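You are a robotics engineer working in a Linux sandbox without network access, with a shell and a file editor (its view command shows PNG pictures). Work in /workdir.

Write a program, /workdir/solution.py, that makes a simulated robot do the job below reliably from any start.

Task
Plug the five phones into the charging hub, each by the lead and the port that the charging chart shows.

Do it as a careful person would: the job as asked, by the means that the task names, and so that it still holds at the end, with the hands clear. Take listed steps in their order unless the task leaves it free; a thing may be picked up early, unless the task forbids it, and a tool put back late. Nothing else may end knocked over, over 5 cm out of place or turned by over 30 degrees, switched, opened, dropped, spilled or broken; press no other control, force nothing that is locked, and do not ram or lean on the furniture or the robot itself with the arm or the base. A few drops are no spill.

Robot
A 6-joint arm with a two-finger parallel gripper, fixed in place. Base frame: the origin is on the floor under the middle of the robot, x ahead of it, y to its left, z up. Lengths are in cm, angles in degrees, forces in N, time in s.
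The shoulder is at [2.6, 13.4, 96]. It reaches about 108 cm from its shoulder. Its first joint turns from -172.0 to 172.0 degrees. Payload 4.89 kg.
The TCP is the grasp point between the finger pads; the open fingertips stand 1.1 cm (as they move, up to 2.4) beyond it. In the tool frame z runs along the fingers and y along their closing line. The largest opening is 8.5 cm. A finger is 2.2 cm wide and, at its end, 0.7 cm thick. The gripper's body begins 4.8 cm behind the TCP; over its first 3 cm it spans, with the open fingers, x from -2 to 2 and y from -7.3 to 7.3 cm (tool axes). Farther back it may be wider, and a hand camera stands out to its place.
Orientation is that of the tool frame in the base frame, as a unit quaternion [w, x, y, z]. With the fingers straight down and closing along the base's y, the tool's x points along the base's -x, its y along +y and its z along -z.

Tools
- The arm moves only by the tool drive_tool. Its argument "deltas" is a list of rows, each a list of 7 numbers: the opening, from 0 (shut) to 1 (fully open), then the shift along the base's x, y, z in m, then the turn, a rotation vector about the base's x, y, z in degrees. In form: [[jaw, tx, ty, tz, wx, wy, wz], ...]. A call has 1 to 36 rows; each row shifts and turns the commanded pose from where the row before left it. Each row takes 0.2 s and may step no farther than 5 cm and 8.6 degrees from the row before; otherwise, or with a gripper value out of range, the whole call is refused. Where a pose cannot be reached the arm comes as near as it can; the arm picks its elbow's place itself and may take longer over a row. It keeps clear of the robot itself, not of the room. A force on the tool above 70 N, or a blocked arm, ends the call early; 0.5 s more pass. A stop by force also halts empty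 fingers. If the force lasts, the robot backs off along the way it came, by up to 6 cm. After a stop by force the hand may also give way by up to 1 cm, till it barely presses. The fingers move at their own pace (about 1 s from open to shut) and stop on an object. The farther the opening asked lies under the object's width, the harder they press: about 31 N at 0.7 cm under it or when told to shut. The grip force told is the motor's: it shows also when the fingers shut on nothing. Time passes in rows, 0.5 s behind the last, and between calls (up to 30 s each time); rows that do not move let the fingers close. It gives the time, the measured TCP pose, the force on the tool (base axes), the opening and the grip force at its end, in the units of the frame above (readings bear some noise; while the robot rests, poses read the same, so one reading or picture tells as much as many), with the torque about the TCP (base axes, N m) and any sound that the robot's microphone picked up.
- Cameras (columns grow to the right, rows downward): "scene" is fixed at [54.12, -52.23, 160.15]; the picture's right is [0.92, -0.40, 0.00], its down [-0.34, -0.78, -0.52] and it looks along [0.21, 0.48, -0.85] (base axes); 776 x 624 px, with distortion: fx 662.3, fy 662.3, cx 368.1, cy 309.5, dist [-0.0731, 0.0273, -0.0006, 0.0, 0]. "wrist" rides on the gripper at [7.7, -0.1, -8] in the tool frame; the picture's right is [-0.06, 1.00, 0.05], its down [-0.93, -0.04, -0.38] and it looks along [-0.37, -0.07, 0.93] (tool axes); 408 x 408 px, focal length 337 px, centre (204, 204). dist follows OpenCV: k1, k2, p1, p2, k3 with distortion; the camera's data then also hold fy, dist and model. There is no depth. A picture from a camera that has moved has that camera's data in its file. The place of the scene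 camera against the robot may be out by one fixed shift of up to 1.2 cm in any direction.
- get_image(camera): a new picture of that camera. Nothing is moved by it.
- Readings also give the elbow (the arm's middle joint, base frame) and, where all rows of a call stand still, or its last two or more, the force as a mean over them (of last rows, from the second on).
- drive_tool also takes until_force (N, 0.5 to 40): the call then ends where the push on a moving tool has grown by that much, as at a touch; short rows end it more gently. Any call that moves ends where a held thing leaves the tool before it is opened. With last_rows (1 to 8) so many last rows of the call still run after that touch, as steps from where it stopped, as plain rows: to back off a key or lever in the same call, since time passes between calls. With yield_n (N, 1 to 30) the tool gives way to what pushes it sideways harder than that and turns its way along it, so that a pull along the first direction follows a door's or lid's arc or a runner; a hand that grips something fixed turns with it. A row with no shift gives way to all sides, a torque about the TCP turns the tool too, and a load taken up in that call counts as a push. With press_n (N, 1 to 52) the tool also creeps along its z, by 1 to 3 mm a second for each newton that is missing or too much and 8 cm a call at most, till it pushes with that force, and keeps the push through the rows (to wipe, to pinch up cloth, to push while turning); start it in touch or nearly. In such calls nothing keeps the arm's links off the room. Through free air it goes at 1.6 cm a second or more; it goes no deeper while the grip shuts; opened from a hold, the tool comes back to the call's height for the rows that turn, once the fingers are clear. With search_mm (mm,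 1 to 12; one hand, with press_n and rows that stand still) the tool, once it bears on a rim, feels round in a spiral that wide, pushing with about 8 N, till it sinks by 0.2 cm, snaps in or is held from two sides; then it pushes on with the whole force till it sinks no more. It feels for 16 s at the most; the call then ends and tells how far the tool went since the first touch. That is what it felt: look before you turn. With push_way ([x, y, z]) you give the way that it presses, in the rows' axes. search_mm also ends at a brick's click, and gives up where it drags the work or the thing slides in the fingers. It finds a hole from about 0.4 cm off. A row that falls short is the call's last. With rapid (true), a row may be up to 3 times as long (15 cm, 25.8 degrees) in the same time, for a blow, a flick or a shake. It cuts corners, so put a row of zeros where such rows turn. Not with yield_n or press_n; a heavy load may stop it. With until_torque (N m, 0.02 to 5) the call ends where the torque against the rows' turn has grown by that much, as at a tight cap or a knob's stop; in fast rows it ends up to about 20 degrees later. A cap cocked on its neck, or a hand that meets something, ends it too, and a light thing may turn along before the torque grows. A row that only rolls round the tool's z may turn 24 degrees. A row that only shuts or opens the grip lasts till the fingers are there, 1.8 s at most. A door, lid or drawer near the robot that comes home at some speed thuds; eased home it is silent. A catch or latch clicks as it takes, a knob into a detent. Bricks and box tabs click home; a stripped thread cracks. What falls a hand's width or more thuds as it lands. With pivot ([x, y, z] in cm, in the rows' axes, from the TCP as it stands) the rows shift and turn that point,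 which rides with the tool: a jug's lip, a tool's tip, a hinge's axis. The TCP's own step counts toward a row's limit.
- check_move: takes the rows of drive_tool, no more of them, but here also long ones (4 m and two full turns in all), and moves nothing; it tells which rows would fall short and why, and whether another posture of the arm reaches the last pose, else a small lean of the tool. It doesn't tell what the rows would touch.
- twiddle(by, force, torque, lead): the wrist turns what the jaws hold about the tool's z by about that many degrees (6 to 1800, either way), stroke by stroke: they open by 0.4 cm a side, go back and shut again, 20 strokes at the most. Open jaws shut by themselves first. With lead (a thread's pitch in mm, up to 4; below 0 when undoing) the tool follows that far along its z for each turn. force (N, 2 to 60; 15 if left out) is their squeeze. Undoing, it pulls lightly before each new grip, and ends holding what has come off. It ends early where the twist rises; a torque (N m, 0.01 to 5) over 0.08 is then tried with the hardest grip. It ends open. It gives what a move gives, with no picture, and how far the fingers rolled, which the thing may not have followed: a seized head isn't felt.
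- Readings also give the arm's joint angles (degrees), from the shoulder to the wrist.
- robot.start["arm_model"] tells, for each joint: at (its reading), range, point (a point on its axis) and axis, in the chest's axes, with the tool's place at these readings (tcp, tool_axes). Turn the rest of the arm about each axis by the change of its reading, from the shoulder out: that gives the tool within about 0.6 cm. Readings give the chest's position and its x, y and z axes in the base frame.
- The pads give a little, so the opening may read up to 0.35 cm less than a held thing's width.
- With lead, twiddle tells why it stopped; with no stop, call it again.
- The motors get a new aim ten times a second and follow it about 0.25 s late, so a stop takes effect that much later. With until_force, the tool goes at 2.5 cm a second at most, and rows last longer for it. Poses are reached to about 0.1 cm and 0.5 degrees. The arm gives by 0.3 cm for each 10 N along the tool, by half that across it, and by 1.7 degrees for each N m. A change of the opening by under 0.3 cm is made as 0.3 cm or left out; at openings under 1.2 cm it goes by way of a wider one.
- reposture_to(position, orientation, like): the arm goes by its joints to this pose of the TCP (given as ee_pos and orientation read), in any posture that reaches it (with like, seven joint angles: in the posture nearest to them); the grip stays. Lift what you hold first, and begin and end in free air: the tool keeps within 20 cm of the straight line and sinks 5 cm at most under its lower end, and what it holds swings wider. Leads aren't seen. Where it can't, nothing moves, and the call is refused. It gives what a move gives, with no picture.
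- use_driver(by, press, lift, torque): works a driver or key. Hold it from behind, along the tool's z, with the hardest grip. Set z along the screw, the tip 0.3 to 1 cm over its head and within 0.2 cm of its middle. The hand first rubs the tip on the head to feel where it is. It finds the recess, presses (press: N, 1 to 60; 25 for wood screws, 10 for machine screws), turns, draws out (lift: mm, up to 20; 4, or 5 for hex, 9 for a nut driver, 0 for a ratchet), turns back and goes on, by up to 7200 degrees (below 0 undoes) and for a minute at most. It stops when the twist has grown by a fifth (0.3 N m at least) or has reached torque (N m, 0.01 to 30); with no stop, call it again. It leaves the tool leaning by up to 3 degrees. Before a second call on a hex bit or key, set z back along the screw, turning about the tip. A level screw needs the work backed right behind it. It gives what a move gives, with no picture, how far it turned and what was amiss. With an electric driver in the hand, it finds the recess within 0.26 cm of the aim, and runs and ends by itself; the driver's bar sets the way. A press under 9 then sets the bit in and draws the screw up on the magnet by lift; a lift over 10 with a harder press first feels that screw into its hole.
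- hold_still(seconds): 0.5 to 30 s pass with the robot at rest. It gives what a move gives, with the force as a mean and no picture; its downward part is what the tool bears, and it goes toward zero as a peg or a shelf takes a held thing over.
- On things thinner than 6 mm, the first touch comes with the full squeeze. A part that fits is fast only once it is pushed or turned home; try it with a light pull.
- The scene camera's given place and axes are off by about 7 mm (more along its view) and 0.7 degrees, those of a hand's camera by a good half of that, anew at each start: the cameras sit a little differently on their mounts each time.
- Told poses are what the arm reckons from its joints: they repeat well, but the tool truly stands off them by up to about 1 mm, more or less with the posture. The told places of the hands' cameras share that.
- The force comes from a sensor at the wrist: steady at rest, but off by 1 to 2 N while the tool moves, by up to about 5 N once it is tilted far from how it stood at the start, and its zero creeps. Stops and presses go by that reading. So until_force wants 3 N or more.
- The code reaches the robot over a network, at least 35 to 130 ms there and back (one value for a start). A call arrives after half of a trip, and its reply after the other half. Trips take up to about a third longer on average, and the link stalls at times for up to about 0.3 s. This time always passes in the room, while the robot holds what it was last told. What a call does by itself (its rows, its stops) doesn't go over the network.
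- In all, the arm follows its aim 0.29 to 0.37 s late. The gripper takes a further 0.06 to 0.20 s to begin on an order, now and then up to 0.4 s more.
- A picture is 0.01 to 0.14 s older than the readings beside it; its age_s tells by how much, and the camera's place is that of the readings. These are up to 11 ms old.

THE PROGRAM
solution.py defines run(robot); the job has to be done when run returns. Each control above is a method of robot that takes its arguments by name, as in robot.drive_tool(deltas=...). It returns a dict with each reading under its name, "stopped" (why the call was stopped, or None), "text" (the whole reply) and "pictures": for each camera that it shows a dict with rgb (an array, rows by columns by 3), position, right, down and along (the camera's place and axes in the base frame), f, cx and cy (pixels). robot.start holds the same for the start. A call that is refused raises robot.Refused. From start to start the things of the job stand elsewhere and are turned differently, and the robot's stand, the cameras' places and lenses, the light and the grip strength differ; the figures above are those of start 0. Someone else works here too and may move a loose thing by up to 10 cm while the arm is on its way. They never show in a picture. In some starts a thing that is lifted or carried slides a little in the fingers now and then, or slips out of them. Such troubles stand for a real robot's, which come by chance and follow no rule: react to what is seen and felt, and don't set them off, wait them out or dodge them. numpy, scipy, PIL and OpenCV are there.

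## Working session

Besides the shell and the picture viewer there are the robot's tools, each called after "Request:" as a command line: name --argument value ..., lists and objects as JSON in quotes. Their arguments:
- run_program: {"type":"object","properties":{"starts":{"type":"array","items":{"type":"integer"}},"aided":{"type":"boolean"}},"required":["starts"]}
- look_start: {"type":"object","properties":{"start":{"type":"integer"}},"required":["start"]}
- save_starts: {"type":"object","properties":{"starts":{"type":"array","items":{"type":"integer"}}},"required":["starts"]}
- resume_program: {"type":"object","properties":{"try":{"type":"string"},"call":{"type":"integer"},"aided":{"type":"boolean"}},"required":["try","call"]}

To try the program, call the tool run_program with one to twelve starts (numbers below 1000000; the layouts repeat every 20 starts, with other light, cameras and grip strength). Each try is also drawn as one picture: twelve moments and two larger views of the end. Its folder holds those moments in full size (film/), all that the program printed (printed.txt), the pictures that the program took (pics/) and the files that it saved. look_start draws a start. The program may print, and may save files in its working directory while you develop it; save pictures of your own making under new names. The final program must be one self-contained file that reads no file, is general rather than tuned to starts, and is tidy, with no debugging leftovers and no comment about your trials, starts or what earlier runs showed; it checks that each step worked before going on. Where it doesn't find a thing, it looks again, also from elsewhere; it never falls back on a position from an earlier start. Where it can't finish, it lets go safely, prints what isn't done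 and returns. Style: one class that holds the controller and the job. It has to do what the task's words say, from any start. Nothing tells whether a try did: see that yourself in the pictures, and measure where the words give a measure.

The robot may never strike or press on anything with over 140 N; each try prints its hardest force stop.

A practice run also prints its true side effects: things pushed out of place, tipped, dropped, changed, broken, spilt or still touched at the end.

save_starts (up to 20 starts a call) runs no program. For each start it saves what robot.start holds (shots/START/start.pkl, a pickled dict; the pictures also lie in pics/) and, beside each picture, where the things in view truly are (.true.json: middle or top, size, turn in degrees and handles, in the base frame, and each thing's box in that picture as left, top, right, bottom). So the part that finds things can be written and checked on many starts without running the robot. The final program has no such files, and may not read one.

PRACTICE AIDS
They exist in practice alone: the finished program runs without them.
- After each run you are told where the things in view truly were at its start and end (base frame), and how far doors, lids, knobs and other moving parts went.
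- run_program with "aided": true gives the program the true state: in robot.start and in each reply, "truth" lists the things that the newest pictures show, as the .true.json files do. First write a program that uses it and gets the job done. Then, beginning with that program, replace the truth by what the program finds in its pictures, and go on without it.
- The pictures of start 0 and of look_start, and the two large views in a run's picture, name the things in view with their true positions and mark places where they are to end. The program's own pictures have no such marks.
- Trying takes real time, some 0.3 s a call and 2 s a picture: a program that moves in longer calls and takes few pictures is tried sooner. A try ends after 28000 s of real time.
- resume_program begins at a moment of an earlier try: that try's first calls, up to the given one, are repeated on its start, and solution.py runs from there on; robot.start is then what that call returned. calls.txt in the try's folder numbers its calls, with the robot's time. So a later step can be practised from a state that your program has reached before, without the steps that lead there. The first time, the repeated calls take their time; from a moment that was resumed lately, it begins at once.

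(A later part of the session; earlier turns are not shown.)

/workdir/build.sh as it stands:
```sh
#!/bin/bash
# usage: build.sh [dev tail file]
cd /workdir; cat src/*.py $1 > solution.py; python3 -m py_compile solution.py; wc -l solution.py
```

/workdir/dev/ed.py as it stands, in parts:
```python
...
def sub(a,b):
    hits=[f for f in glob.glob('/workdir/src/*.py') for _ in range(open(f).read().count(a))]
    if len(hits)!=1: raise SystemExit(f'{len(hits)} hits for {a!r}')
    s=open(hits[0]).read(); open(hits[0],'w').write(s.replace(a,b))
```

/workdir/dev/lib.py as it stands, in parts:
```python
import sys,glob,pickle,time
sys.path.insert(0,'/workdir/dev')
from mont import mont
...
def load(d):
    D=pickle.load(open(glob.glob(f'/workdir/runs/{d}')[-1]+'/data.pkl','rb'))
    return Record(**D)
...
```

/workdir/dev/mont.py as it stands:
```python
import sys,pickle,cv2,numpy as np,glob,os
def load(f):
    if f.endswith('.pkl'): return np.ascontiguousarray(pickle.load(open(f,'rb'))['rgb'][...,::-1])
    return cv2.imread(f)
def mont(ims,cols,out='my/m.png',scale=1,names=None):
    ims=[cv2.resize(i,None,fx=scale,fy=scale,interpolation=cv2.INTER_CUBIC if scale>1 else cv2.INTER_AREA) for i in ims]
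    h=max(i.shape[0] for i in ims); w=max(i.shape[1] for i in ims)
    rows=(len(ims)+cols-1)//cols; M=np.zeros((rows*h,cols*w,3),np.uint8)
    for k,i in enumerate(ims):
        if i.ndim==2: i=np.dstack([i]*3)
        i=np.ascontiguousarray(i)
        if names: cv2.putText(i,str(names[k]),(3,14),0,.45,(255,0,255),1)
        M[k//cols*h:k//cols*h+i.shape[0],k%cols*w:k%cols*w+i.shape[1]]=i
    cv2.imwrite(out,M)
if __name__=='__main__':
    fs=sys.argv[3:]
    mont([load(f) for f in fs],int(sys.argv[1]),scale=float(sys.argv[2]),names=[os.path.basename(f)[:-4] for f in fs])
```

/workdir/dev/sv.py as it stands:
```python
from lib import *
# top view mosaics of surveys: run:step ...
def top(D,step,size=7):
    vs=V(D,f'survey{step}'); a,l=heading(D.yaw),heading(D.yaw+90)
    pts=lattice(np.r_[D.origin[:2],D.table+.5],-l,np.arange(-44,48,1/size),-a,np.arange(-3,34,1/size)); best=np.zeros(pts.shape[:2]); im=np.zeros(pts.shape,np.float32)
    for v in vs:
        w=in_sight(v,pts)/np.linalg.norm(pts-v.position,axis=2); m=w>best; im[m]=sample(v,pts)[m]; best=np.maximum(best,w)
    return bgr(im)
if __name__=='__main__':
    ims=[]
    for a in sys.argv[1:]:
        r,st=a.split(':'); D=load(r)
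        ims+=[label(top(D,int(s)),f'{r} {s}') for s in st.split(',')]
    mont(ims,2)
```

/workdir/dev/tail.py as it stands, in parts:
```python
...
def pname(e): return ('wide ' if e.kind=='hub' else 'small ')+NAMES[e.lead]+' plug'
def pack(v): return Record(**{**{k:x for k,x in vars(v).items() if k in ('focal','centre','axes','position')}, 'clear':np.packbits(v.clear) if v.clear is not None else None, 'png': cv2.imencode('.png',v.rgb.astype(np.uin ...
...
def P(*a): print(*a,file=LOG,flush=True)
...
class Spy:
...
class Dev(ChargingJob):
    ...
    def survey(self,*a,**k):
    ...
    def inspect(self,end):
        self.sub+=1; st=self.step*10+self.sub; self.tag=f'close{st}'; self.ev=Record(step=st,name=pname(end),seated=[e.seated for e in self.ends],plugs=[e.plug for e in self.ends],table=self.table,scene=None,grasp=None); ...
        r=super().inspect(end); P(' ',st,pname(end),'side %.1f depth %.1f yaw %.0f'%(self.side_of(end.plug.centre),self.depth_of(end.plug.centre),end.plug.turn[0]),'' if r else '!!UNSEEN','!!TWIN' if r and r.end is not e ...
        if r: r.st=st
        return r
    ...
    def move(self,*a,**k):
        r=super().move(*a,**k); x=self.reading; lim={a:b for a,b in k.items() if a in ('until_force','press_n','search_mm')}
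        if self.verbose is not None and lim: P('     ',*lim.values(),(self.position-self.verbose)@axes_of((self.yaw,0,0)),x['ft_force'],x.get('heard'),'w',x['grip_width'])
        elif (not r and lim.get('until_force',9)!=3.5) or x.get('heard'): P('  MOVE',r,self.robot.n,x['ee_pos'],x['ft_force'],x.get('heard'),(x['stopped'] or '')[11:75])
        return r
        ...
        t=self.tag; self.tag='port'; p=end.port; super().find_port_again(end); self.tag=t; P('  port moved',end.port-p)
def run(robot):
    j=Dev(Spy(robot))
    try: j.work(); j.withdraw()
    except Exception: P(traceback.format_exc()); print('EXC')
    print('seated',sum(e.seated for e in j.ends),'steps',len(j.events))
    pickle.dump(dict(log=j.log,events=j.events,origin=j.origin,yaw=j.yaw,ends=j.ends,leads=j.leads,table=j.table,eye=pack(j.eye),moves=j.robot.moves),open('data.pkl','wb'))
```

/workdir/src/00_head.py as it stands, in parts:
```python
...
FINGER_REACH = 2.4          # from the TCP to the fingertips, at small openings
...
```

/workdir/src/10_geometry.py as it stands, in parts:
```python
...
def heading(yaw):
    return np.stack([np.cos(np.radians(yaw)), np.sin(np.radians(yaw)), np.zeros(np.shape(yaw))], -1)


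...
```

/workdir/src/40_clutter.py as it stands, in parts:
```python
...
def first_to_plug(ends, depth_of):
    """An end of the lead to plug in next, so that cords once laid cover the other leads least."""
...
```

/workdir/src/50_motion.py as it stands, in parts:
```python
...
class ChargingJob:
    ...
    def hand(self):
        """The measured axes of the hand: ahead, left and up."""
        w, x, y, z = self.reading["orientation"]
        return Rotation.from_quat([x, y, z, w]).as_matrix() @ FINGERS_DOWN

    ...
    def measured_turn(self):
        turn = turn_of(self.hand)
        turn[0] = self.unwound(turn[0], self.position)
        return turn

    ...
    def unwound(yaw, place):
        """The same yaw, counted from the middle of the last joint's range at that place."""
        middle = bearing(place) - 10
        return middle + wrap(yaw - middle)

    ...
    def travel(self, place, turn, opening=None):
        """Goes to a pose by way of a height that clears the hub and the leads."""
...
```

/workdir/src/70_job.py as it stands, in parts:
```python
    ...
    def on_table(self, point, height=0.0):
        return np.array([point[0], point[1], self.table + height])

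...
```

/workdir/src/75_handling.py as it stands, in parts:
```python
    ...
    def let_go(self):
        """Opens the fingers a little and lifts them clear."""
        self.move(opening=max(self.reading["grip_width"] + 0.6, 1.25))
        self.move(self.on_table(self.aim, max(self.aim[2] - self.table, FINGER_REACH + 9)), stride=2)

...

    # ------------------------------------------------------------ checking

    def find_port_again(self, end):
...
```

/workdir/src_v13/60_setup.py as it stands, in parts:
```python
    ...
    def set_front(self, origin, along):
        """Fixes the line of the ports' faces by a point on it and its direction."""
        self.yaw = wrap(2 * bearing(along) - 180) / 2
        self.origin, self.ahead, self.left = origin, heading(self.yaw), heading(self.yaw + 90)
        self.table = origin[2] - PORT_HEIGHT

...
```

View /workdir/my/m.png

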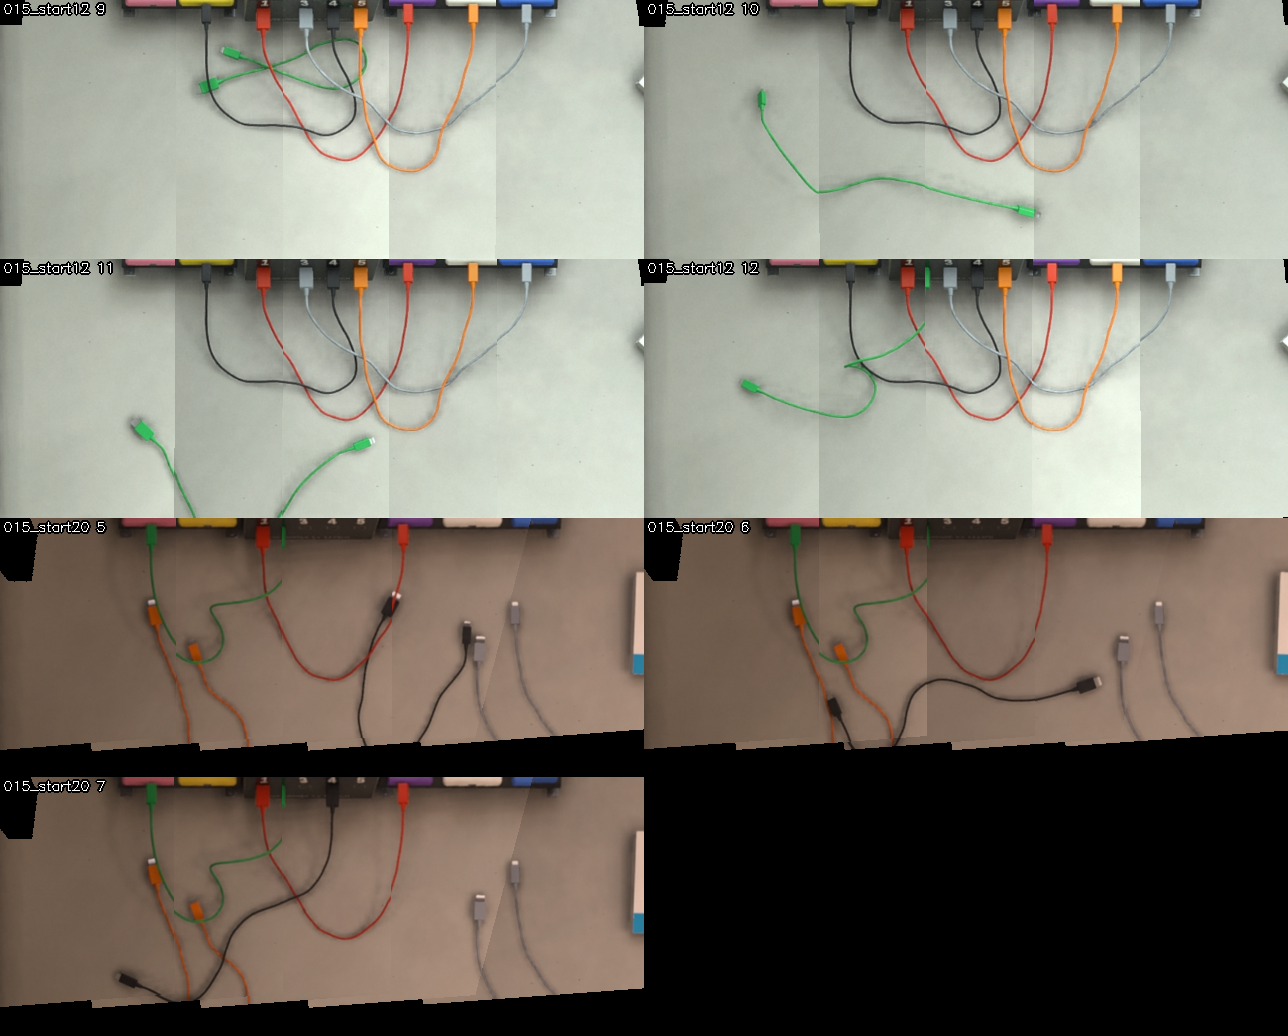

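```bash
cd /workdir && cat src/40_clutter.py; sed -n 1,97p src/10_geometry.py; cat dev/ed.py
```

```text
# ---------------------------------------------------------------- cords and room for the fingers

def cord_points(views, leads, plugs, middle):
    """Points on the middle lines of the cords that lie or hang round a spot of the table."""
    heights, step = np.arange(CORD_WIDTH / 2, 5.5, 0.15), 0.125
    grid = lattice(middle, heading(0), steps(7.5, step), heading(90), steps(7.5, step))
    points = grid + heights[:, None, None, None] * UP
    pixels = [project(view, points).astype(np.float32).reshape(-1, len(grid), 2) for view in views]
    low, found = (heights < 0.9)[:, None, None], []

    def lift(image, where):
        return cv2.remap(image.astype(np.float32), where, None, cv2.INTER_LINEAR).reshape(points.shape[:3])

    covered = [lift(plug_mask(view, plugs, 0.05), where) > 0.5 for view, where in zip(views, pixels)]
    for lead, colour in enumerate(leads):
        own = [plug for plug in plugs if plug.lead == lead]
        least, total, count = 1.0, 0.0, 0
        for view, where, behind_plug in zip(views, pixels, covered):
            free = view.open & ~plug_mask(view, own, 0.1)
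            share = ramp(view.shares[lead], 0.5, 0.9) if tone_of(colour) == "dark" else view.shares[lead]
            blur = 0.13 * view.focal[0] / np.linalg.norm(view.position - middle)
            seen = lift(cv2.GaussianBlur(share * free, (0, 0), blur), where)
            known = (lift(free, where) > 0.5) & ~(behind_plug & low)
            least, total, count = np.minimum(least, np.where(known, seen, 1)), total + seen * known, count + known
        strength = np.where((least > 0.25) & (count >= 2), total / (count + 0.3), 0)
        ridge = strength > np.maximum(0.3, 0.95 * ndimage.maximum_filter(strength, (13, 5, 5)))
        labels, _ = ndimage.label(ndimage.maximum_filter(ridge, 5))
        long = [label for label, (_, rows, columns) in enumerate(ndimage.find_objects(labels), 1)
                if np.hypot(rows.stop - rows.start - 4, columns.stop - columns.start - 4) * step > 1.6]
        found += [points[ridge & (labels == label)] for label in long]
    return np.vstack([np.zeros((0, 3))] + [cord for cord in found
                                           if all(outside_plug(plug, cord).max() > 0.6 for plug in plugs)])


def hand_points(tips, turn, opening):
    """Points on the outer edges of the fingers and their links, for a place of the fingertips' middle."""
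    edges = np.concatenate([np.linspace(low, high, 6) for edge in FINGER_EDGES for low, high in zip(edge, edge[1:])])
    edges = edges + [0, opening / 2, 0]
    return tips + np.concatenate([edges * [x, y, 1] for x in (-1, 1) for y in (-1, 1)]) @ axes_of(turn).T


def gap_to(points, tips, yaw, opening):
    """How far, seen from above, the nearest point keeps off the fingertips and the space between them."""
    offsets = points - tips
    return np.maximum(np.abs(offsets @ heading(yaw)) - FINGER_HALF_WIDTH,
                      np.abs(offsets @ heading(yaw + 90)) - opening / 2 - FINGER_THICKNESS).min(initial=9.0)


def grips_on(plug):
    """Where the fingers can take a plug; only a `firm` grip lets them push it home."""
    body = BODIES[plug.kind]
    past_body = body[0] / 2 + FINGER_HALF_WIDTH + 0.15
    places = [(shift, body, cost) for shift, cost in ((-0.2, 0), (-0.55, 0.3), (0, 0.4), (-0.9, 0.8), (-1.25, 1.6),
                                                      (-1.7, 4), (0.6, 4), (1.1, 4), (1.6, 4.1))]
    places += [(-past_body, SLEEVE, 4.3), (past_body, TIPS[plug.kind], 4.6)]
    grips = [Record(spot=plug.centre + shift * heading(plug.turn[0]), yaw=plug.turn[0], width=size[1], height=size[2],
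                    cost=cost, firm=cost < 4) for shift, size, cost in places]
    return grips + [Record(spot=plug.cord[at], yaw=bearing(plug.cord[at - 2] - plug.cord[at + 2]), width=CORD_WIDTH,
                           height=CORD_WIDTH, cost=4.2 + 0.01 * at ** 2, firm=False) for at in (3, 6, 9, 12, 15)]


def likely_course(one, other):
    """Roughly where a cord will run between its two plugs."""
    ends = [plug.centre - 2 * heading(plug.turn[0]) for plug in (one, other)]
    along = np.linspace(0, 1, 40)[:, None]
    for bulge in np.arange(3, 34, 1.5):
        pulls = [end - bulge * heading(plug.turn[0]) for end, plug in zip(ends, (one, other))]
        course = ((1 - along) ** 3 * ends[0] + 3 * along * (1 - along) ** 2 * pulls[0]
                  + 3 * along ** 2 * (1 - along) * pulls[1] + along ** 3 * ends[1])
        if np.linalg.norm(np.diff(course, axis=0), axis=1).sum() > CORD_LENGTH:
            break
    return course


def first_to_plug(ends, depth_of):
    """An end of the lead to plug in next, so that cords once laid cover the other leads least."""
    loose = [end for end in ends if end.plug and not end.seated and end.tries < MOST_TRIES]
    begun = [end for end in loose if end.mate.seated]
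    if begun or not loose:
        return min(begun, key=lambda end: end.tries, default=None)
    centres = np.array([end.plug.centre for end in loose])
    necks = centres - 3.5 * heading([end.plug.turn[0] for end in loose])
    leads, covers = np.array([end.lead for end in loose]), {}
    for end in ends:
        gaps = np.linalg.norm((likely_course(end.home, end.mate.home)[:, None, None] - [centres, necks])[..., :2], axis=3)
        covers[end.lead] = ramp(gaps.min((0, 1)), 7, 2) * (1 + 3 * ramp(depth_of(centres), 9, 3))

    def trouble(order):
        cover, total = sum((covers[end.lead] / 2 for end in ends if end.seated), np.zeros(len(loose))), 0.0
        for place, lead in enumerate(order):
            total += cover[leads == lead].min() + 0.4 * cover[leads == lead].mean()
            total -= 0.2 * place * max(0, sum(end.tries for end in loose if end.lead == lead) - 3)
            cover = cover + covers[lead]
        return total

    first = min(itertools.permutations(set(leads)), key=trouble)[0]
    return next(end for end in loose if end.lead == first)


# ---------------------------------------------------------------- geometry

def heading(yaw):
    return np.stack([np.cos(np.radians(yaw)), np.sin(np.radians(yaw)), np.zeros(np.shape(yaw))], -1)


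def bearing(vector):
    return float(np.degrees(np.arctan2(vector[1], vector[0])))


def wrap(angle):
    return (angle + 180.0) % 360.0 - 180.0


def axes_of(turn):
    """Columns ahead, left and up for a turn; a positive pitch raises the nose."""
    return Rotation.from_euler("ZXY", [turn[0], turn[2], -turn[1]], degrees=True).as_matrix()


def turn_of(axes):
    yaw, roll, dip = Rotation.from_matrix(axes).as_euler("ZXY", degrees=True)
    return np.array([yaw, -dip, roll])


def steps(half, step):
    return np.arange(-round(half / step), round(half / step) + 1) * step


def lattice(origin, along, us, across, vs):
    """Points of a plane, with `us` along the columns and `vs` down the rows."""
    return origin + us[None, :, None] * along + vs[:, None, None] * across


def project(view, points):
    local = (np.asarray(points) - view.position) @ view.axes.T
    return local[..., :2] / np.maximum(local[..., 2:], 0.5) * view.focal + view.centre


def ray(view, pixels):
    flat = (np.asarray(pixels, float) - view.centre) / view.focal
    way = np.concatenate([flat, np.ones(flat.shape[:-1] + (1,))], -1) @ view.axes
    return way / np.linalg.norm(way, axis=-1, keepdims=True)


def on_level(view, pixels, height):
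    way = ray(view, pixels)
    return view.position + way * (height - view.position[2]) / np.minimum(way[..., 2:], -1e-3)


def triangulate(sightings):
    """The point nearest to the rays of (view, pixel) pairs, and its largest miss."""
    across = [np.eye(3) - np.outer(ray(v, px), ray(v, px)) for v, px in sightings]
    places = [view.position for view, _ in sightings]
    point = np.linalg.lstsq(sum(across), sum(a @ p for a, p in zip(across, places)), rcond=None)[0]
    return point, max(np.linalg.norm(a @ (point - p)) for a, p in zip(across, places))


def sample(view, points, image=None):
    """An image of the view (its colours if left out) at a 2-D array of points."""
    pixels = project(view, points).astype(np.float32)
    return cv2.remap(view.rgb if image is None else image, pixels[..., 0], pixels[..., 1],
                     cv2.INTER_LINEAR, borderMode=cv2.BORDER_REPLICATE)


def in_sight(view, points):
    pixels = np.rint(project(view, points)).astype(int)
    rows, columns = view.clear.shape
    return view.clear[np.clip(pixels[..., 1], 0, rows - 1), np.clip(pixels[..., 0], 0, columns - 1)]


def remounted(view, error):
    """The view with its camera shifted and turned by six numbers in its own axes."""
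    return Record(**{**vars(view), "position": view.position + error[:3] @ view.axes,
                     "axes": Rotation.from_rotvec(error[3:]).as_matrix() @ view.axes})


def vertex(before, at, after):
    """Offset of the top of a parabola through three equally spaced values."""
    return np.clip(0.5 * (before - after) / np.minimum(before - 2 * at + after, -1e-9), -1, 1)


def disc(radius):
    return cv2.getStructuringElement(cv2.MORPH_ELLIPSE, (2 * int(radius) + 1,) * 2)


def peaks(scores, least, apart):
    """Rows and columns of the local maxima over `least`."""
    return np.argwhere((scores > least) & (scores >= ndimage.maximum_filter(scores, apart)))


def chroma(rgb):
    """A colour's hue and saturation as a complex number, of length 0 to 1."""
    rgb = np.asarray(rgb, np.float32)
    red, green, blue = rgb[..., 0], rgb[..., 1], rgb[..., 2]
    return (red - (green + blue) / 2 + 0.866j * (green - blue)) / np.maximum(rgb.max(-1), 1e-3)
import re,glob
def put(code):
    """replace the def with the same name (same indentation) in src/"""
    code=code.strip('\n')+'\n'
    ind,name=re.match(r'(?: *@\w+\n)?( *)def (\w+)',code).groups()
    for f in sorted(glob.glob('/workdir/src/*.py')):
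        s=open(f).read()
        m=re.search(rf'^(?:{ind}@\w+\n)?{ind}def {name}\(.*?\n(?=\n*(?:^ {{0,{len(ind)}}}\S|\Z))',s,re.S|re.M)
        if m: open(f,'w').write(s[:m.start()]+code+s[m.end():]); return
    raise SystemExit('not found '+name)
def drop(name,ind=''):
    for f in sorted(glob.glob('/workdir/src/*.py')):
        s=open(f).read()
        m=re.search(rf'\n+^(?:{ind}@\w+\n)?{ind}def {name}\(.*?\n(?=\n*(?:^ {{0,{len(ind)}}}\S|\Z))',s,re.S|re.M)
        if m: open(f,'w').write(s[:m.start()]+'\n'+s[m.end():]); return
    raise SystemExit('not found '+name)
def sub(a,b):
    hits=[f for f in glob.glob('/workdir/src/*.py') for _ in range(open(f).read().count(a))]
    if len(hits)!=1: raise SystemExit(f'{len(hits)} hits for {a!r}')
    s=open(hits[0]).read(); open(hits[0],'w').write(s.replace(a,b))
```

```bash
cd /workdir && cat src/30_plugs.py; head -5 runs/015_start22/calls.txt; sed -n 520,530p runs/015_start22/calls.txt | cut -c1-150; grep '^#' runs/015_start22/log.txt | head -12
```

```text
# ---------------------------------------------------------------- leads and plugs

def ramp(values, zero, one):
    return np.clip((values - zero) / (one - zero), 0, 1)


def tone_of(colour):
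    return "vivid" if abs(chroma(colour)) > 0.3 else "dark" if max(colour) < 0.42 else "pale"


def table_colours(view, bare, window):
    """The picture as it would be with nothing on the table, from the pixels marked as bare."""
    rows, columns = np.indices(bare.shape)
    neutral = ((rows + columns) % 2 * 255)[..., None]
    median = cv2.medianBlur(np.where(bare[..., None], view.rgb, neutral).astype(np.uint8), 2 * int(window / 2) + 1)
    return cv2.blur(median.astype(np.float32), (7, 7)) + 1


def lead_shares(view, leads, scale):
    """For each lead, how much it covers of each pixel that has the table behind it."""
    smooth = cv2.GaussianBlur(view.rgb, (0, 0), 0.7) + 1
    ratio = smooth / table_colours(view, view.open, min(8 * scale, 200))
    plain = view.open & (np.abs(chroma(ratio)) < 0.05) & (ratio.max(-1) > 0.7)
    ratio = smooth / table_colours(view, plain, min(5 * scale, 200))
    tint, light, wanted = chroma(ratio), ratio.mean(-1), chroma(leads)
    off = np.abs(np.angle(tint[..., None] * wanted.conj(), deg=True))
    off += [360 * (tone_of(colour) != "vivid") for colour in leads]
    strong, shares = ramp(np.abs(tint), 0.14, 0.5), []
    for index, colour in enumerate(leads):
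        if tone_of(colour) == "vivid":
            shares.append(strong * (off.argmin(-1) == index) * (off[..., index] < 40))
        elif tone_of(colour) == "dark":
            shares.append(ramp(light, 0.74, 0.38) * ramp(strong, 0.6, 0.25))
        else:
            cool = np.abs(tint) * np.cos(np.radians(off[..., index]))
            shares.append(ramp(cool, 0.02, 0.08) * ramp(strong, 0.6, 0.25) * ramp(light, 0.62, 0.8))
    return (np.array(shares) * view.open).astype(np.float32)


def plug_parts(kind):
    """(place along the plug's axis, size) of its body, its metal tip and its cord's sleeve."""
    body, tip = BODIES[kind], TIPS[kind]
    return [(0.0, body), ((body[0] + tip[0]) / 2, tip), (-(body[0] + SLEEVE[0]) / 2, SLEEVE)]


def outside_plug(plug, points):
    """How far points lie outside a plug, by the largest excess along one of its axes."""
    local = (points - plug.centre) @ axes_of(plug.turn)
    return np.min([(np.abs(local - [shift, 0, 0]) - size / 2).max(-1) for shift, size in plug_parts(plug.kind)], axis=0)


def box_corners(centre, turn, size):
    return centre + np.array(list(itertools.product((-0.5, 0.5), repeat=3))) * size @ axes_of(turn).T


def plug_mask(view, plugs, margin):
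    """The pixels that some plugs cover."""
    mask = np.zeros(view.clear.shape, np.uint8)
    for plug in plugs:
        for shift, size in plug_parts(plug.kind):
            corners = box_corners(plug.centre + shift * axes_of(plug.turn)[:, 0], plug.turn, size + 2 * margin)
            cv2.fillConvexPoly(mask, cv2.convexHull(np.rint(project(view, corners)).astype(np.int32)), 1)
    return mask > 0


def plug_points(plug):
    """Points all over a plug's upper side."""
    points = [[shift + x, y, size[2] / 2] for shift, size in plug_parts(plug.kind)
              for x in np.linspace(-0.5, 0.5, 7) * size[0] for y in np.linspace(-0.5, 0.5, 5) * size[1]]
    return plug.centre + np.array(points) @ axes_of(plug.turn).T


@functools.lru_cache(None)
def plug_pattern(kind, yaw, step):
    """Weights that answer to a plug seen from above, with its cord behind and none in front."""
    points = lattice(np.zeros(3), heading(0), steps(3.3, step), heading(90), steps(3.3, step))
    along, across = points @ heading(yaw), np.abs(points @ heading(yaw + 90))
    length, width, _ = BODIES[kind] / 2

    def band(first, last, half):
        return ramp(np.maximum(np.maximum(first - along, along - last), across - half), step / 2, -step / 2)

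    body, tail = band(-length, length, width), band(-length - 1.3, -length, 0.25)
    ring = band(-length - 0.55, length, width + 0.55) * (1 - band(-length - 0.1, 9, width + 0.1)) * (across > 0.5)
    nose = band(length + TIPS[kind][0], length + 1.8, 0.4) + 0.3 * band(length + 0.1, length + 0.6, width)
    return sum(weight * part / part.sum()
               for weight, part in ((0.8, body), (0.2, tail), (-0.8, ring), (-0.2, nose))).astype(np.float32)


def plan_of(views, middle, half_x, half_y, step=0.15):
    """The leads' shares on the level of `middle`, mostly from the views that look straight down."""
    points = lattice(middle, heading(0), steps(half_x, step), heading(90), steps(half_y, step))
    total, weights = 0.0, 1e-6
    for view in views:
        sight, pixels = points - view.position, project(view, points).astype(np.float32)
        steep = (sight[..., 2] ** 2 / (sight ** 2).sum(-1)) ** 4
        total += steep * np.array([cv2.remap(share, pixels, None, cv2.INTER_LINEAR) for share in view.shares])
        weights += steep * cv2.remap(view.open.astype(np.float32), pixels, None, cv2.INTER_LINEAR)
    return Record(points=points, step=step, shares=(total / weights).astype(np.float32))


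def cord_behind(plan, plug):
    """The arc along which a thin cord of the plug's colour leaves its back, and how clearly (0 to 1)."""
    lengths = np.arange(1, 19) * 0.3
    yaws = np.radians(plug.turn[0] + steps(20, 4)[:, None, None] + steps(18, 2)[None, :, None] * lengths)
    backward = -np.stack([np.cos(yaws), np.sin(yaws)], -1)
    start = plug.centre - (BODIES[plug.kind][0] / 2 + SLEEVE[0]) * heading(plug.turn[0]) - plan.points[0, 0]
    arcs, aside = start[:2] + 0.3 * np.cumsum(backward, axis=2), 0.6 * backward[..., ::-1] * [1, -1]
    on, left, right = (ndimage.map_coordinates(plan.shares[plug.lead], np.moveaxis(line, -1, 0)[::-1] / plan.step, order=1)
                       for line in (arcs, arcs + aside, arcs - aside))
    ridges = on - np.maximum(left, right)
    clearness = ramp(ridges, 0.05, 0.35).mean(-1)
    best = np.unravel_index((clearness + 0.5 * on.mean(-1)).argmax(), clearness.shape)
    return plan.points[0, 0] + np.pad(arcs[best], ((0, 0), (0, 1))), clearness[best]


def best_pairing(choices):
    """One plug from each list, so that no two overlap and their scores add up highest."""
    def worth(plugs):
        plugs = [plug for plug in plugs if plug]
        overlap = sum((outside_plug(one, plug_points(other) * [1, 1, 0] + one.centre[2] * UP) < -0.1).mean()
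                      for one, other in itertools.permutations(plugs, 2))
        return sum(plug.score - 0.55 for plug in plugs) - 3 * overlap
    return max(itertools.product(*[plugs[:6] + [None] for plugs in choices]), key=worth)


def spot_plugs(plan, lead, kind):
    """Likely places of one plug in a plan, best first."""
    shares, margin, found = plan.shares[lead], round(3.3 / plan.step), []
    padded, yaws = np.pad(shares, margin), np.arange(-180, 180, 7.5)
    blobs, _ = ndimage.label(cv2.GaussianBlur(shares, (0, 0), 0.5 / plan.step) > 0.38)
    for rows, columns in ndimage.find_objects(blobs):
        window = padded[rows.start:rows.stop + 2 * margin, columns.start:columns.stop + 2 * margin]
        scores = np.array([cv2.matchTemplate(window, plug_pattern(kind, yaw, plan.step), cv2.TM_CCORR) for yaw in yaws])
        tops = (scores > 0.35) & (scores >= ndimage.maximum_filter(scores, 11, mode=("wrap", "nearest", "nearest")))
        for index, row, column in sorted(np.argwhere(tops), key=lambda at: -scores[tuple(at)])[:8]:
            plug = Record(lead=lead, kind=kind, centre=plan.points[rows, columns][row, column],
                          turn=np.array([yaws[index], 0, 0]))
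            plug.cord, clearness = cord_behind(plan, plug)
            plug.score = scores[index, row, column] + 0.3 * clearness
            found.append(plug)
    return sorted(found, key=lambda plug: -plug.score)


def outline_edges(view, plug, box, reach):
    """Rows (corner, next corner, pixel x, pixel y) for edges seen near the outline of the plug's body."""
    corners = project(view, box)
    scale = view.focal[0] / ((plug.centre - view.position) @ view.axes[2])
    ring = cv2.convexHull(corners.astype(np.float32), returnPoints=False)[:, 0]
    offsets, edges, tried = steps(reach, 0.025), [], 0
    for first, second in zip(ring, np.roll(ring, -1)):
        side = corners[second] - corners[first]
        count = int(np.linalg.norm(side) / scale / 0.2)
        if not count:
            continue
        outward = np.array([side[1], -side[0]]) / np.linalg.norm(side)
        outward *= np.sign(outward @ (corners[first] - corners.mean(0)))
        pixels = lattice(corners[first], outward * scale, offsets, side, (np.arange(count) + 0.5) / count)
        across = cv2.remap(view.shares[plug.lead], pixels.astype(np.float32), None, cv2.INTER_LINEAR)
        drop = ndimage.gaussian_filter1d(-across, 2.5, order=1, mode="nearest") * 6.3
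        best = (drop * np.exp(-0.7 * (offsets / reach) ** 2)).argmax(1)
        known = cv2.remap(view.open.astype(np.uint8), pixels.astype(np.float32), None, cv2.INTER_NEAREST).all(1)
        edges += [(first, second, *pixels[row, at]) for row, at in enumerate(best) if known[row] and drop[row, at] > 0.2]
        tried += known.sum()
    return np.array(edges).reshape(-1, 4), tried


def fit_plug(views, plug, top_only):
    """The plug moved so that its outline lies on the edges seen; `support` tells how much of it does.

    Of a pale plug only the top stands out, for its shaded sides look like its shadow.
    """
    start, values = np.concatenate([plug.centre, plug.turn, [0.0]]), np.zeros(7)

    def box_at(pose):
        corners = box_corners(pose[:3], pose[3:6], BODIES[plug.kind] + 2 * pose[6])
        return corners[1::2] if top_only else corners

    def misses(change):
        box, result = box_at(start + change), []
        for view, (edges, _) in zip(views, seen):
            corners = project(view, box)
            first = corners[edges[:, 0].astype(int)]
            side, offset = corners[edges[:, 1].astype(int)] - first, edges[:, 2:] - first
            scale = view.focal[0] / ((plug.centre - view.position) @ view.axes[2])
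            result.append((side[:, 0] * offset[:, 1] - side[:, 1] * offset[:, 0])
                          / (np.linalg.norm(side, axis=1) + 1e-6) / scale)
        return np.concatenate(result + [change * [0.02, 0.02, 0.05, 0.001, 0.006, 0.008, 0.3]])

    def soft(squares):
        weights = np.where(np.arange(len(squares)) < len(squares) - 7, 1 / (1 + squares), 1.0)
        return np.array([np.where(weights < 1, np.log1p(squares), squares), weights, 0 * squares])

    for reach in (0.45, 0.3, 0.2):
        seen = [outline_edges(view, plug, box_at(start + values), reach) for view in views]
        fit = least_squares(misses, values, loss=soft, f_scale=0.2 * reach, max_nfev=15,
                            x_scale=[0.1, 0.1, 0.1, 4, 4, 4, 0.05])
        values = fit.x
    support = (np.abs(fit.fun[:-7]) < 0.08).sum() / max(1, sum(tried for _, tried in seen))
    return Record(**{**vars(plug), "centre": (start + values)[:3], "turn": (start + values)[3:6],
                     "swell": values[6], "support": support})
1 3.0 s drive_tool
2 3.1 s get_image
3 5.3 s drive_tool
4 5.4 s get_image
5 7.5 s drive_tool
520 702.6 s get_image
521 702.9 s check_move
522 704.9 s drive_tool
523 705.1 s get_image
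524 706.0 s check_move
525 708.0 s drive_tool
526 708.2 s get_image
527 708.4 s check_move
528 710.0 s drive_tool
529 710.2 s get_image
530 710.4 s check_move
#1 t=90 call=89 red
#2 t=190 call=154 red
#3 t=260 call=209 orange
#4 t=366 call=281 orange
#5 t=433 call=334 green
#6 t=537 call=404 green
#7 t=601 call=456 black
#8 t=705 call=523 black
#9 t=752 call=566 black
#10 t=803 call=611 black
#11 t=851 call=653 black
#12 t=900 call=696 black
```

```bash
cd /workdir && cat > /tmp/e.py <<'EOF'
import sys; sys.path.insert(0,'/workdir/dev')
from ed import *
sub('''    # ------------------------------------------------------------ checking
''','''    def flatten(self, spot):
        """Strokes across a plug with the shut fingertips, to lay it flat if it is tilted or on edge."""
        self.travel(self.on_table(spot, FINGER_REACH + 4), (self.turn[0], 0, 0), 0)
        if not self.move(self.on_table(spot, FINGER_REACH + 0.5), stride=0.25, until_force=4):
            for way in (-1, 3.5):
                self.move(self.aim + way * heading(self.turn[0] + 90), stride=0.15, press_n=4)
                self.aim = self.position
        self.let_go()

    # ------------------------------------------------------------ checking
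''')
EOF
python3 /tmp/e.py
cat dev/lib.py | head -30
cat > dev/mkresume.py <<'EOF'
# usage: mkresume.py body.py run:step ...   -> dev/tail_r.py
from lib import *
import base64,re
S={}
for a in sys.argv[2:]:
    r,st=a.split(':'); D=load(r); st=int(st)
    call=int(re.search(rf'^#{st} t=\d+ call=(\d+)',open(f'/workdir/runs/{r}/log.txt').read(),re.M)[1])
    ev=next(e for e in D.events if e.step//10==st)
    t=float(open(f'/workdir/runs/{r}/calls.txt').read().splitlines()[call-1].split()[1])
    S[t]=dict(origin=D.origin,yaw=D.yaw,table=ev.table,leads=D.leads,eye=(D.eye.position,D.eye.axes),ends=[(e.lead,e.kind,e.port,s) for e,s in zip(D.ends,ev.seated)])
    print(r,'call',call)
tail=open('/workdir/dev/tail.py').read()
tail=tail[:tail.index('def run(')]
tail+=f'STATES=pickle.loads(__import__("base64").b64decode({base64.b64encode(pickle.dumps(S))!r}))\n'+'''
class Res(Dev):
    S=None
    def make_view(self,p):
        v=super().make_view(p)
        if self.S: v.position=self.position+self.hand@self.eye.position; v.axes=self.eye.axes@self.hand.T
        return v
    def find_station(self):
        S=self.S=STATES[min(STATES,key=lambda t:abs(t-self.robot.start['time']))]
        self.set_front(S['origin'],heading(S['yaw']+90)); self.table=S['table']; self.eye.position,self.eye.axes=S['eye']; self.turn=self.measured_turn()
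        return [e[2] for e in S['ends'][::2]],[e[2] for e in S['ends'][1::2]],None
    def read_chart(self,c): return self.S['leads'],range(5)
    def learn_job(self):
        if self.ends: return
        super().learn_job()
        for e,s in zip(self.ends,self.S['ends']): e.seated=s[3]
def run(robot):
    j=Res(Spy(robot))
    try: j.learn_job(); body(j)
    except Exception: P(traceback.format_exc()); print('EXC')
    pickle.dump(dict(log=j.log,events=j.events,origin=j.origin,yaw=j.yaw,ends=j.ends,leads=j.leads,table=j.table,eye=pack(j.eye),moves=j.robot.moves),open('data.pkl','wb'))
'''+open(sys.argv[1]).read()
open('/workdir/dev/tail_r.py','w').write(tail)
EOF
cat > dev/b1.py <<'EOF'
def body(j):
    j.survey(); first=first_to_plug(j.ends,j.depth_of); j.sub=0
    for end in (first,first.mate):
        if end.seated: continue
        for k in range(2):
            s=j.inspect(end)
            if not s: break
            t=j.robot.seen.get(pname(end)); P('truth',t['centre'],t['tilt'],t['yaw'],t['foot_top_z'],'fit',s.plug.turn,s.plug.centre[2]-j.table)
            if k: break
            j.travel(j.on_table(s.plug.centre,12),(j.unwound(s.plug.turn[0],s.plug.centre),0,0),0)
            n=len(j.robot.moves); j.flatten(s.plug.centre-.2*heading(s.plug.turn[0]))
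            for m in j.robot.moves[n:]: P('   ',m[1],m[2],'tips %.2f'%(m[3]['ee_pos'][2]-2.4-j.table),m[3]['ft_force'],m[3]['stopped'])
            j.survey()
EOF
python3 dev/mkresume.py dev/b1.py 015_start12:10 015_start20:8 015_start22:11 && ./build.sh dev/tail_r.py
```

```text
import sys,glob,pickle,time
sys.path.insert(0,'/workdir/dev')
from mont import mont
exec(compile(''.join(open(f).read() for f in sorted(glob.glob('/workdir/src/*.py'))),'/workdir/solution.py','exec'))
np.set_printoptions(precision=2,suppress=True,linewidth=200)
def load(d):
    D=pickle.load(open(glob.glob(f'/workdir/runs/{d}')[-1]+'/data.pkl','rb'))
    return Record(**D)
def V(D,tag):
    return [Record(**{**vars(v),'rgb':v.rgb.astype(np.float32)}) for t,v in D.log if t==tag]
def bgr(x): return np.ascontiguousarray(np.clip(x,0,255).astype(np.uint8)[...,::-1]) if x.ndim==3 else np.clip(x,0,255).astype(np.uint8)
def show(v):
    im=bgr(v.rgb); cs,_=cv2.findContours(v.clear.astype(np.uint8),cv2.RETR_LIST,cv2.CHAIN_APPROX_NONE); cv2.drawContours(im,cs,-1,(0,255,255),1); return im
NAMES=['red','green','grey','black','orange']
def pname(lead,kind): return ('wide ' if kind=='hub' else 'small ')+NAMES[lead]+' plug'
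def prep(D,vs):
    for v in vs:
        v.shares,ok=lead_shares(v,D.leads,D.origin-PORT_HEIGHT*UP,heading(D.yaw)); v.open=ok.astype(np.float32)
    return vs
def err(p,t):
    yaw=t['yaw']+90; c=np.array(t['centre'])+heading(yaw)*(0.1 if p.kind=='phone' else 0)
    return np.r_[(p.centre-c)@axes_of((yaw,0,0)),wrap(p.turn[0]-yaw)]
PAL=np.array([[0,0,255],[0,200,0],[255,200,100],[255,0,255],[0,160,255]],float)
def paint(v): return np.clip(np.tensordot(v.shares,PAL,(0,0))+(v.open<.5)[...,None]*60,0,255).astype(np.uint8)
def crop(v,im,c,half=3.5,size=200,plugs=()):
    px=project(v,c); s=size/(2*half*v.focal[0]/((c-v.position)@v.axes[2]))
    M=np.array([[s,0,size/2-s*px[0]],[0,s,size/2-s*px[1]]]); o=cv2.warpAffine(im,M,(size,size),flags=cv2.INTER_CUBIC)
    for p in plugs:
        for sh,sz in plug_parts(p.kind)[:2]:
            q=project(v,box_corners(p.centre+sh*axes_of(p.turn)[:,0],p.turn,sz))*s+M[:,2]
015_start12 call 644
015_start20 call 546
015_start22 call 653
1467 solution.py
```

Request:
resume_program --try "015_start12" --call 644 --aided true

```text
start 12: the program ran to its end; ended at 963 s after 109 calls; force stops 0; side effects: charge lead green c was dropped, not set down; picture: runs/016_start12/film.png
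truly, at the start (base frame, cm): red lead middle [62.2, 11.8, 73.3]; wide red plug middle [74.7, 9.2, 73.3], turned -153.0 degrees; small red plug middle [72.0, 7.5, 73.3], turned -89.0 degrees; green lead middle [61.4, 19.9, 73.2]; wide green plug middle [75.3, 26.7, 73.3], turned -77.0 degrees; small green plug middle [71.7, 18.5, 73.3], turned -75.0 degrees; grey lead middle [74.1, -16.4, 73.1]; wide grey plug middle [85.6, -20.4, 73.3], turned -149.0 degrees; small grey plug middle [84.4, -24.0, 73.3], turned -105.0 degrees; black lead middle [73.8, -5.4, 73.1]; wide black plug middle [84.6, -7.3, 73.3], turned -145.0 degrees; small black plug middle [85.9, -12.2, 73.3], turned -110.0 degrees; orange lead middle [65.8, 34.2, 73.1]; wide orange plug middle [76.5, 36.5, 73.3], turned -102.0 degrees; small orange plug middle [79.8, 34.2, 73.3], turned -73.0 degrees; charger middle [69.2, -47.3, 73.7], turned -93.0 degrees
truly, at the end (base frame, cm): red lead middle [73.7, 6.7, 74.4]; wide red plug middle [83.3, 19.6, 77.1], turned -83.0 degrees; small red plug middle [86.4, -1.8, 77.0], turned -83.0 degrees; green lead middle [61.9, 21.6, 73.4]; wide green plug middle [58.0, -0.8, 73.3], turned 178.0 degrees; small green plug middle [70.0, 40.6, 73.5], turned -71.0 degrees; grey lead middle [76.9, -4.1, 74.8]; wide grey plug middle [84.1, 12.7, 77.1], turned -83.0 degrees; small grey plug middle [88.4, -18.4, 77.1], turned -84.0 degrees; black lead middle [73.9, 15.1, 74.4]; wide black plug middle [84.5, 9.2, 77.1], turned -83.0 degrees; small black plug middle [83.0, 27.0, 77.1], turned -83.0 degrees; orange lead middle [74.2, -3.1, 74.8]; wide orange plug middle [84.9, 5.7, 77.1], turned -83.0 degrees; small orange plug middle [87.4, -10.1, 77.1], turned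 -83.0 degrees; pink phone middle [90.5, 36.3, 77.1], turned -83.0 degrees
```

Request:
resume_program --try "015_start20" --call 546 --aided true

```text
start 20: the program ran to its end; ended at 761 s after 64 calls; force stops 0; side effects: none; picture: runs/017_start20/film.png
truly, at the start (base frame, cm): red lead middle [71.3, -3.7, 72.8]; wide red plug middle [86.7, -1.5, 73.0], turned -112.0 degrees; small red plug middle [80.0, -8.6, 73.0], turned -75.0 degrees; green lead middle [74.2, 9.9, 73.0]; wide green plug middle [83.9, 13.0, 73.0], turned -100.0 degrees; small green plug middle [87.7, 12.3, 73.0], turned -60.0 degrees; grey lead middle [63.8, -34.5, 72.8]; wide grey plug middle [73.3, -29.1, 73.0], turned -95.0 degrees; small grey plug middle [78.3, -34.3, 73.0], turned -90.0 degrees; black lead middle [66.2, -17.5, 72.8]; wide black plug middle [79.9, -16.4, 73.0], turned -119.0 degrees; small black plug middle [75.6, -27.3, 73.0], turned -94.0 degrees; orange lead middle [64.8, 10.4, 72.8]; wide orange plug middle [79.1, 17.2, 73.0], turned -80.0 degrees; small orange plug middle [73.5, 11.5, 73.0], turned -70.0 degrees
truly, at the end (base frame, cm): red lead middle [77.1, -8.9, 74.3]; wide red plug middle [88.5, 2.2, 76.8], turned -91.0 degrees; small red plug middle [88.4, -19.0, 77.0], turned -91.0 degrees; green lead middle [79.1, 9.7, 75.7]; wide green plug middle [88.5, -1.3, 76.8], turned -91.0 degrees; small green plug middle [88.9, 18.1, 77.0], turned 89.0 degrees; grey lead middle [63.8, -34.5, 72.8]; wide grey plug middle [73.3, -29.1, 73.0], turned -93.0 degrees; small grey plug middle [78.3, -34.3, 73.0], turned -90.0 degrees; black lead middle [73.1, 4.5, 73.7]; wide black plug middle [88.4, -8.3, 76.8], turned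 -91.0 degrees; small black plug middle [66.9, 21.7, 73.3], turned -26.0 degrees; orange lead middle [64.9, 10.3, 72.8]; wide orange plug middle [79.1, 17.2, 73.0], turned -80.0 degrees; small orange plug middle [73.7, 11.2, 73.0], turned -69.0 degrees; pink phone middle [97.9, 18.0, 77.0], turned -91.0 degrees
```

Request:
resume_program --try "015_start22" --call 653 --aided true

```text
start 22: the program ran to its end; ended at 918 s after 65 calls; force stops 0; side effects: none; picture: runs/018_start22/film.png
truly, at the start (base frame, cm): red lead middle [64.9, -14.5, 73.4]; wide red plug middle [77.8, -11.6, 73.6], turned -92.0 degrees; small red plug middle [77.5, -18.2, 73.6], turned -92.0 degrees; green lead middle [58.2, -12.3, 73.5]; wide green plug middle [65.5, -0.7, 73.6], turned -68.0 degrees; small green plug middle [65.8, -5.2, 73.6], turned -6.0 degrees; grey lead middle [61.5, -32.4, 73.4]; wide grey plug middle [74.9, -26.2, 73.6], turned -86.0 degrees; small grey plug middle [73.2, -37.1, 73.6], turned -78.0 degrees; black lead middle [55.8, -23.0, 73.4]; wide black plug middle [67.4, -16.7, 73.6], turned -82.0 degrees; small black plug middle [67.7, -20.8, 73.6], turned -52.0 degrees; orange lead middle [66.9, 14.8, 73.4]; wide orange plug middle [80.7, 8.9, 73.6], turned -115.0 degrees; small orange plug middle [70.9, 3.3, 73.6], turned -144.0 degrees
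truly, at the end (base frame, cm): red lead middle [70.6, -14.9, 74.7]; wide red plug middle [82.0, -4.2, 77.3], turned -89.0 degrees; small red plug middle [82.1, -25.1, 77.7], turned -90.0 degrees; green lead middle [71.5, 1.6, 76.5]; wide green plug middle [81.9, -7.7, 77.4], turned -89.0 degrees; small green plug middle [81.6, 11.9, 77.7], turned 91.0 degrees; grey lead middle [61.5, -32.6, 73.4]; wide grey plug middle [74.9, -26.9, 73.6], turned -87.0 degrees; small grey plug middle [73.2, -37.1, 73.6], turned -78.0 degrees; black lead middle [64.8, -2.2, 74.5]; wide black plug middle [82.1, -14.7, 77.4], turned -89.0 degrees; small black plug middle [46.5, 10.4, 72.0], turned 66.0 degrees; orange lead middle [70.1, -26.3, 75.1]; wide orange plug middle [82.2, -18.2, 77.3], turned -88.0 degrees; small orange plug middle [82.2, -34.2, 77.7], turned -90.0 degrees; purple phone middle [91.4, -25.0, 77.7], turned -89.0 degrees
```

```bash
cd /workdir && cat runs/016_start12/log.txt runs/017_start20/log.txt runs/018_start22/log.txt | cut -c1-170; python3 dev/sv.py 016_start12:1,3 017_start20:1,2 018_start22:1,2
```

```text
t 845.1 origin [85.44 12.86 77.15] yaw 6.90 sides [7, -15, 4, 23, 0, -31, -4, 14, -7, -23]
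  11 wide green plug side -10.5 depth 27.4 yaw -98  !!TWIN
truth [59.8, -0.8, 73.7] 90 -178.0 [72.9, 74.6] fit [-97.56   0.04  15.22] 0.8998854670028749
  MOVE False 31 [59.84, -0.63, 77.06] [-0.1, 0.0, 0.8] None row 11: the force on the tool changed by as much as was asked; t
  MOVE False 33 [62.2, -1.01, 75.35] [-2.6, 0.1, 3.9] None 
    {} [ 0.03  0.2  -0.6 ] tips 8.92 [-0.1, -0.1, 0.8] None
    {} [ 0.  0. -5.] tips 3.90 [-0.3, 0.2, 0.1] None
    {'until_force': 4} [ 0.   0.  -3.5] tips 1.69 [-0.1, 0.0, 0.8] stopped in row 11: the force on the tool changed by as much as was asked; the commanded pose now lies o
    {'press_n': 4} [-0.99  0.13  0.  ] tips 1.69 [0.0, -0.3, 0.3] None
    {'press_n': 4} [ 3.47 -0.46  0.  ] tips -0.02 [-2.6, 0.1, 3.9] None
    {} [0. 0. 0.] tips 0.02 [-0.4, -0.4, 1.4] None
    {} [0.   0.   9.02] tips 8.83 [0.1, -0.3, -0.2] None
  22 wide green plug side -10.1 depth 28.8 yaw -90  
truth [58.0, -0.8, 73.3] 90 176.0 [72.9, 73.8] fit [-93.31  -2.14   0.56] 0.44877643563411596
  23 small green plug side 28.2 depth 12.3 yaw 0  
truth [70.2, 39.2, 73.6] 90 -87.0 [72.9, 74.2] fit [ 1.    4.17 -0.21] 0.5275695345129776
  MOVE False 78 [70.37, 39.35, 76.69] [-0.1, 0.3, 0.6] None row 13: the force on the tool changed by as much as was asked; t
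  MOVE False 80 [70.34, 42.0, 76.15] [-0.2, -0.6, 3.4] None 
    {} [-0.2 -0.  -0.6] tips 8.90 [0.2, 0.0, 0.7] None
    {} [ 0.  0. -5.] tips 3.88 [-0.1, 0.2, 0.6] None
    {'until_force': 4} [ 0.   0.  -3.5] tips 1.32 [-0.1, 0.3, 0.6] stopped in row 13: the force on the tool changed by as much as was asked; the commanded pose now lies o
    {'press_n': 4} [ 0.01 -1.    0.  ] tips 1.33 [0.7, 0.3, 5.3] None
    {'press_n': 4} [-0.05  3.5   0.  ] tips 0.78 [-0.2, -0.6, 3.4] None
    {} [0. 0. 0.] tips 0.77 [-1.0, -0.4, 3.5] None
    {} [0.   0.   8.22] tips 8.89 [0.1, -0.3, 0.1] None
  34 small green plug side 29.4 depth 12.4 yaw 15  
truth [70.0, 40.6, 73.5] 90 -71.0 [72.9, 74.1] fit [18.64 -0.06  0.27] 0.524308730681426
t 695.6 origin [89.74 -4.81 76.82] yaw -0.66 sides [7, -14, 4, 23, 0, -32, -4, 14, -7, -23]
  11 small black plug side 26.4 depth 23.2 yaw 60  
truth [67.0, 21.7, 73.3] 75 -28.0 [72.4, 74.3] fit [ 61.77 -14.45   0.31] 0.6291573121092711
  MOVE False 32 [66.88, 21.63, 75.8] [-0.6, -0.8, 1.5] None row 14: the force on the tool changed by as much as was asked; t
  MOVE False 34 [64.67, 22.84, 75.27] [-0.6, -1.1, 1.1] None 
    {} [-0.09 -0.18 -0.6 ] tips 8.92 [-0.1, -0.7, 0.9] None
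    {} [ 0.  0. -5.] tips 3.96 [-0.7, -0.8, 0.4] None
    {'until_force': 4} [ 0.   0.  -3.5] tips 0.77 [-0.6, -0.8, 1.5] stopped in row 14: the force on the tool changed by as much as was asked; the commanded pose now lies 
    {'press_n': 4} [ 0.88 -0.48  0.  ] tips 0.80 [-1.9, 0.5, 4.5] None
    {'press_n': 4} [-3.08  1.67  0.  ] tips 0.24 [-0.6, -1.1, 1.1] None
    {} [0. 0. 0.] tips 0.24 [-0.7, -0.6, 0.8] None
    {} [0.   0.   8.76] tips 9.07 [-0.7, -0.2, -0.2] None
  22 small black plug side 26.4 depth 23.3 yaw 60  
truth [66.9, 21.7, 73.3] 76 -26.0 [72.4, 74.2] fit [ 64.9  -12.46  -2.99] 0.6664856785237276
t 851.4 origin [ 83.41 -11.17  77.38] yaw 0.68 sides [7, -14, 4, 23, 0, -32, -4, 14, -7, -23]
  11 small black plug side 29.0 depth 21.3 yaw 82  
truth [61.6, 17.4, 73.9] 90 172.0 [73.2, 74.6] fit [82.46  0.03 -0.07] 0.33464107315268166
  MOVE False 32 [61.6, 17.24, 76.92] [-0.7, 0.4, 0.5] None row 14: the force on the tool changed by as much as was asked; t
  MOVE False 33 [62.57, 17.14, 76.32] [-1.3, 0.9, 0.6] None 
  MOVE False 34 [59.36, 17.56, 75.55] [1.8, -0.6, 5.3] None 
    {} [-0.03 -0.2  -0.6 ] tips 9.02 [-1.1, 1.1, 1.2] None
    {} [ 0.  0. -5.] tips 4.05 [-0.4, 0.5, 1.2] None
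    {'until_force': 4} [ 0.   0.  -3.5] tips 1.34 [-0.7, 0.4, 0.5] stopped in row 14: the force on the tool changed by as much as was asked; the commanded pose now lies o
    {'press_n': 4} [ 0.99 -0.13  0.  ] tips 0.74 [-1.3, 0.9, 0.6] None
    {'press_n': 4} [-3.47  0.47  0.  ] tips -0.03 [1.8, -0.6, 5.3] None
    {} [0. 0. 0.] tips 0.01 [-1.3, 0.5, 2.0] None
    {} [0.   0.   9.03] tips 8.84 [-1.0, 0.2, 0.2] None
  SURVEY? 2 small black plug (array([ 83.3 , -12.26,  73.73]), np.float64(0.73)) ([46.5, 10.4, 72.0], 60, [70.6, 73.5])
  22 small black plug side -1.1 depth 0.1 yaw -90 !!UNSEEN 
```

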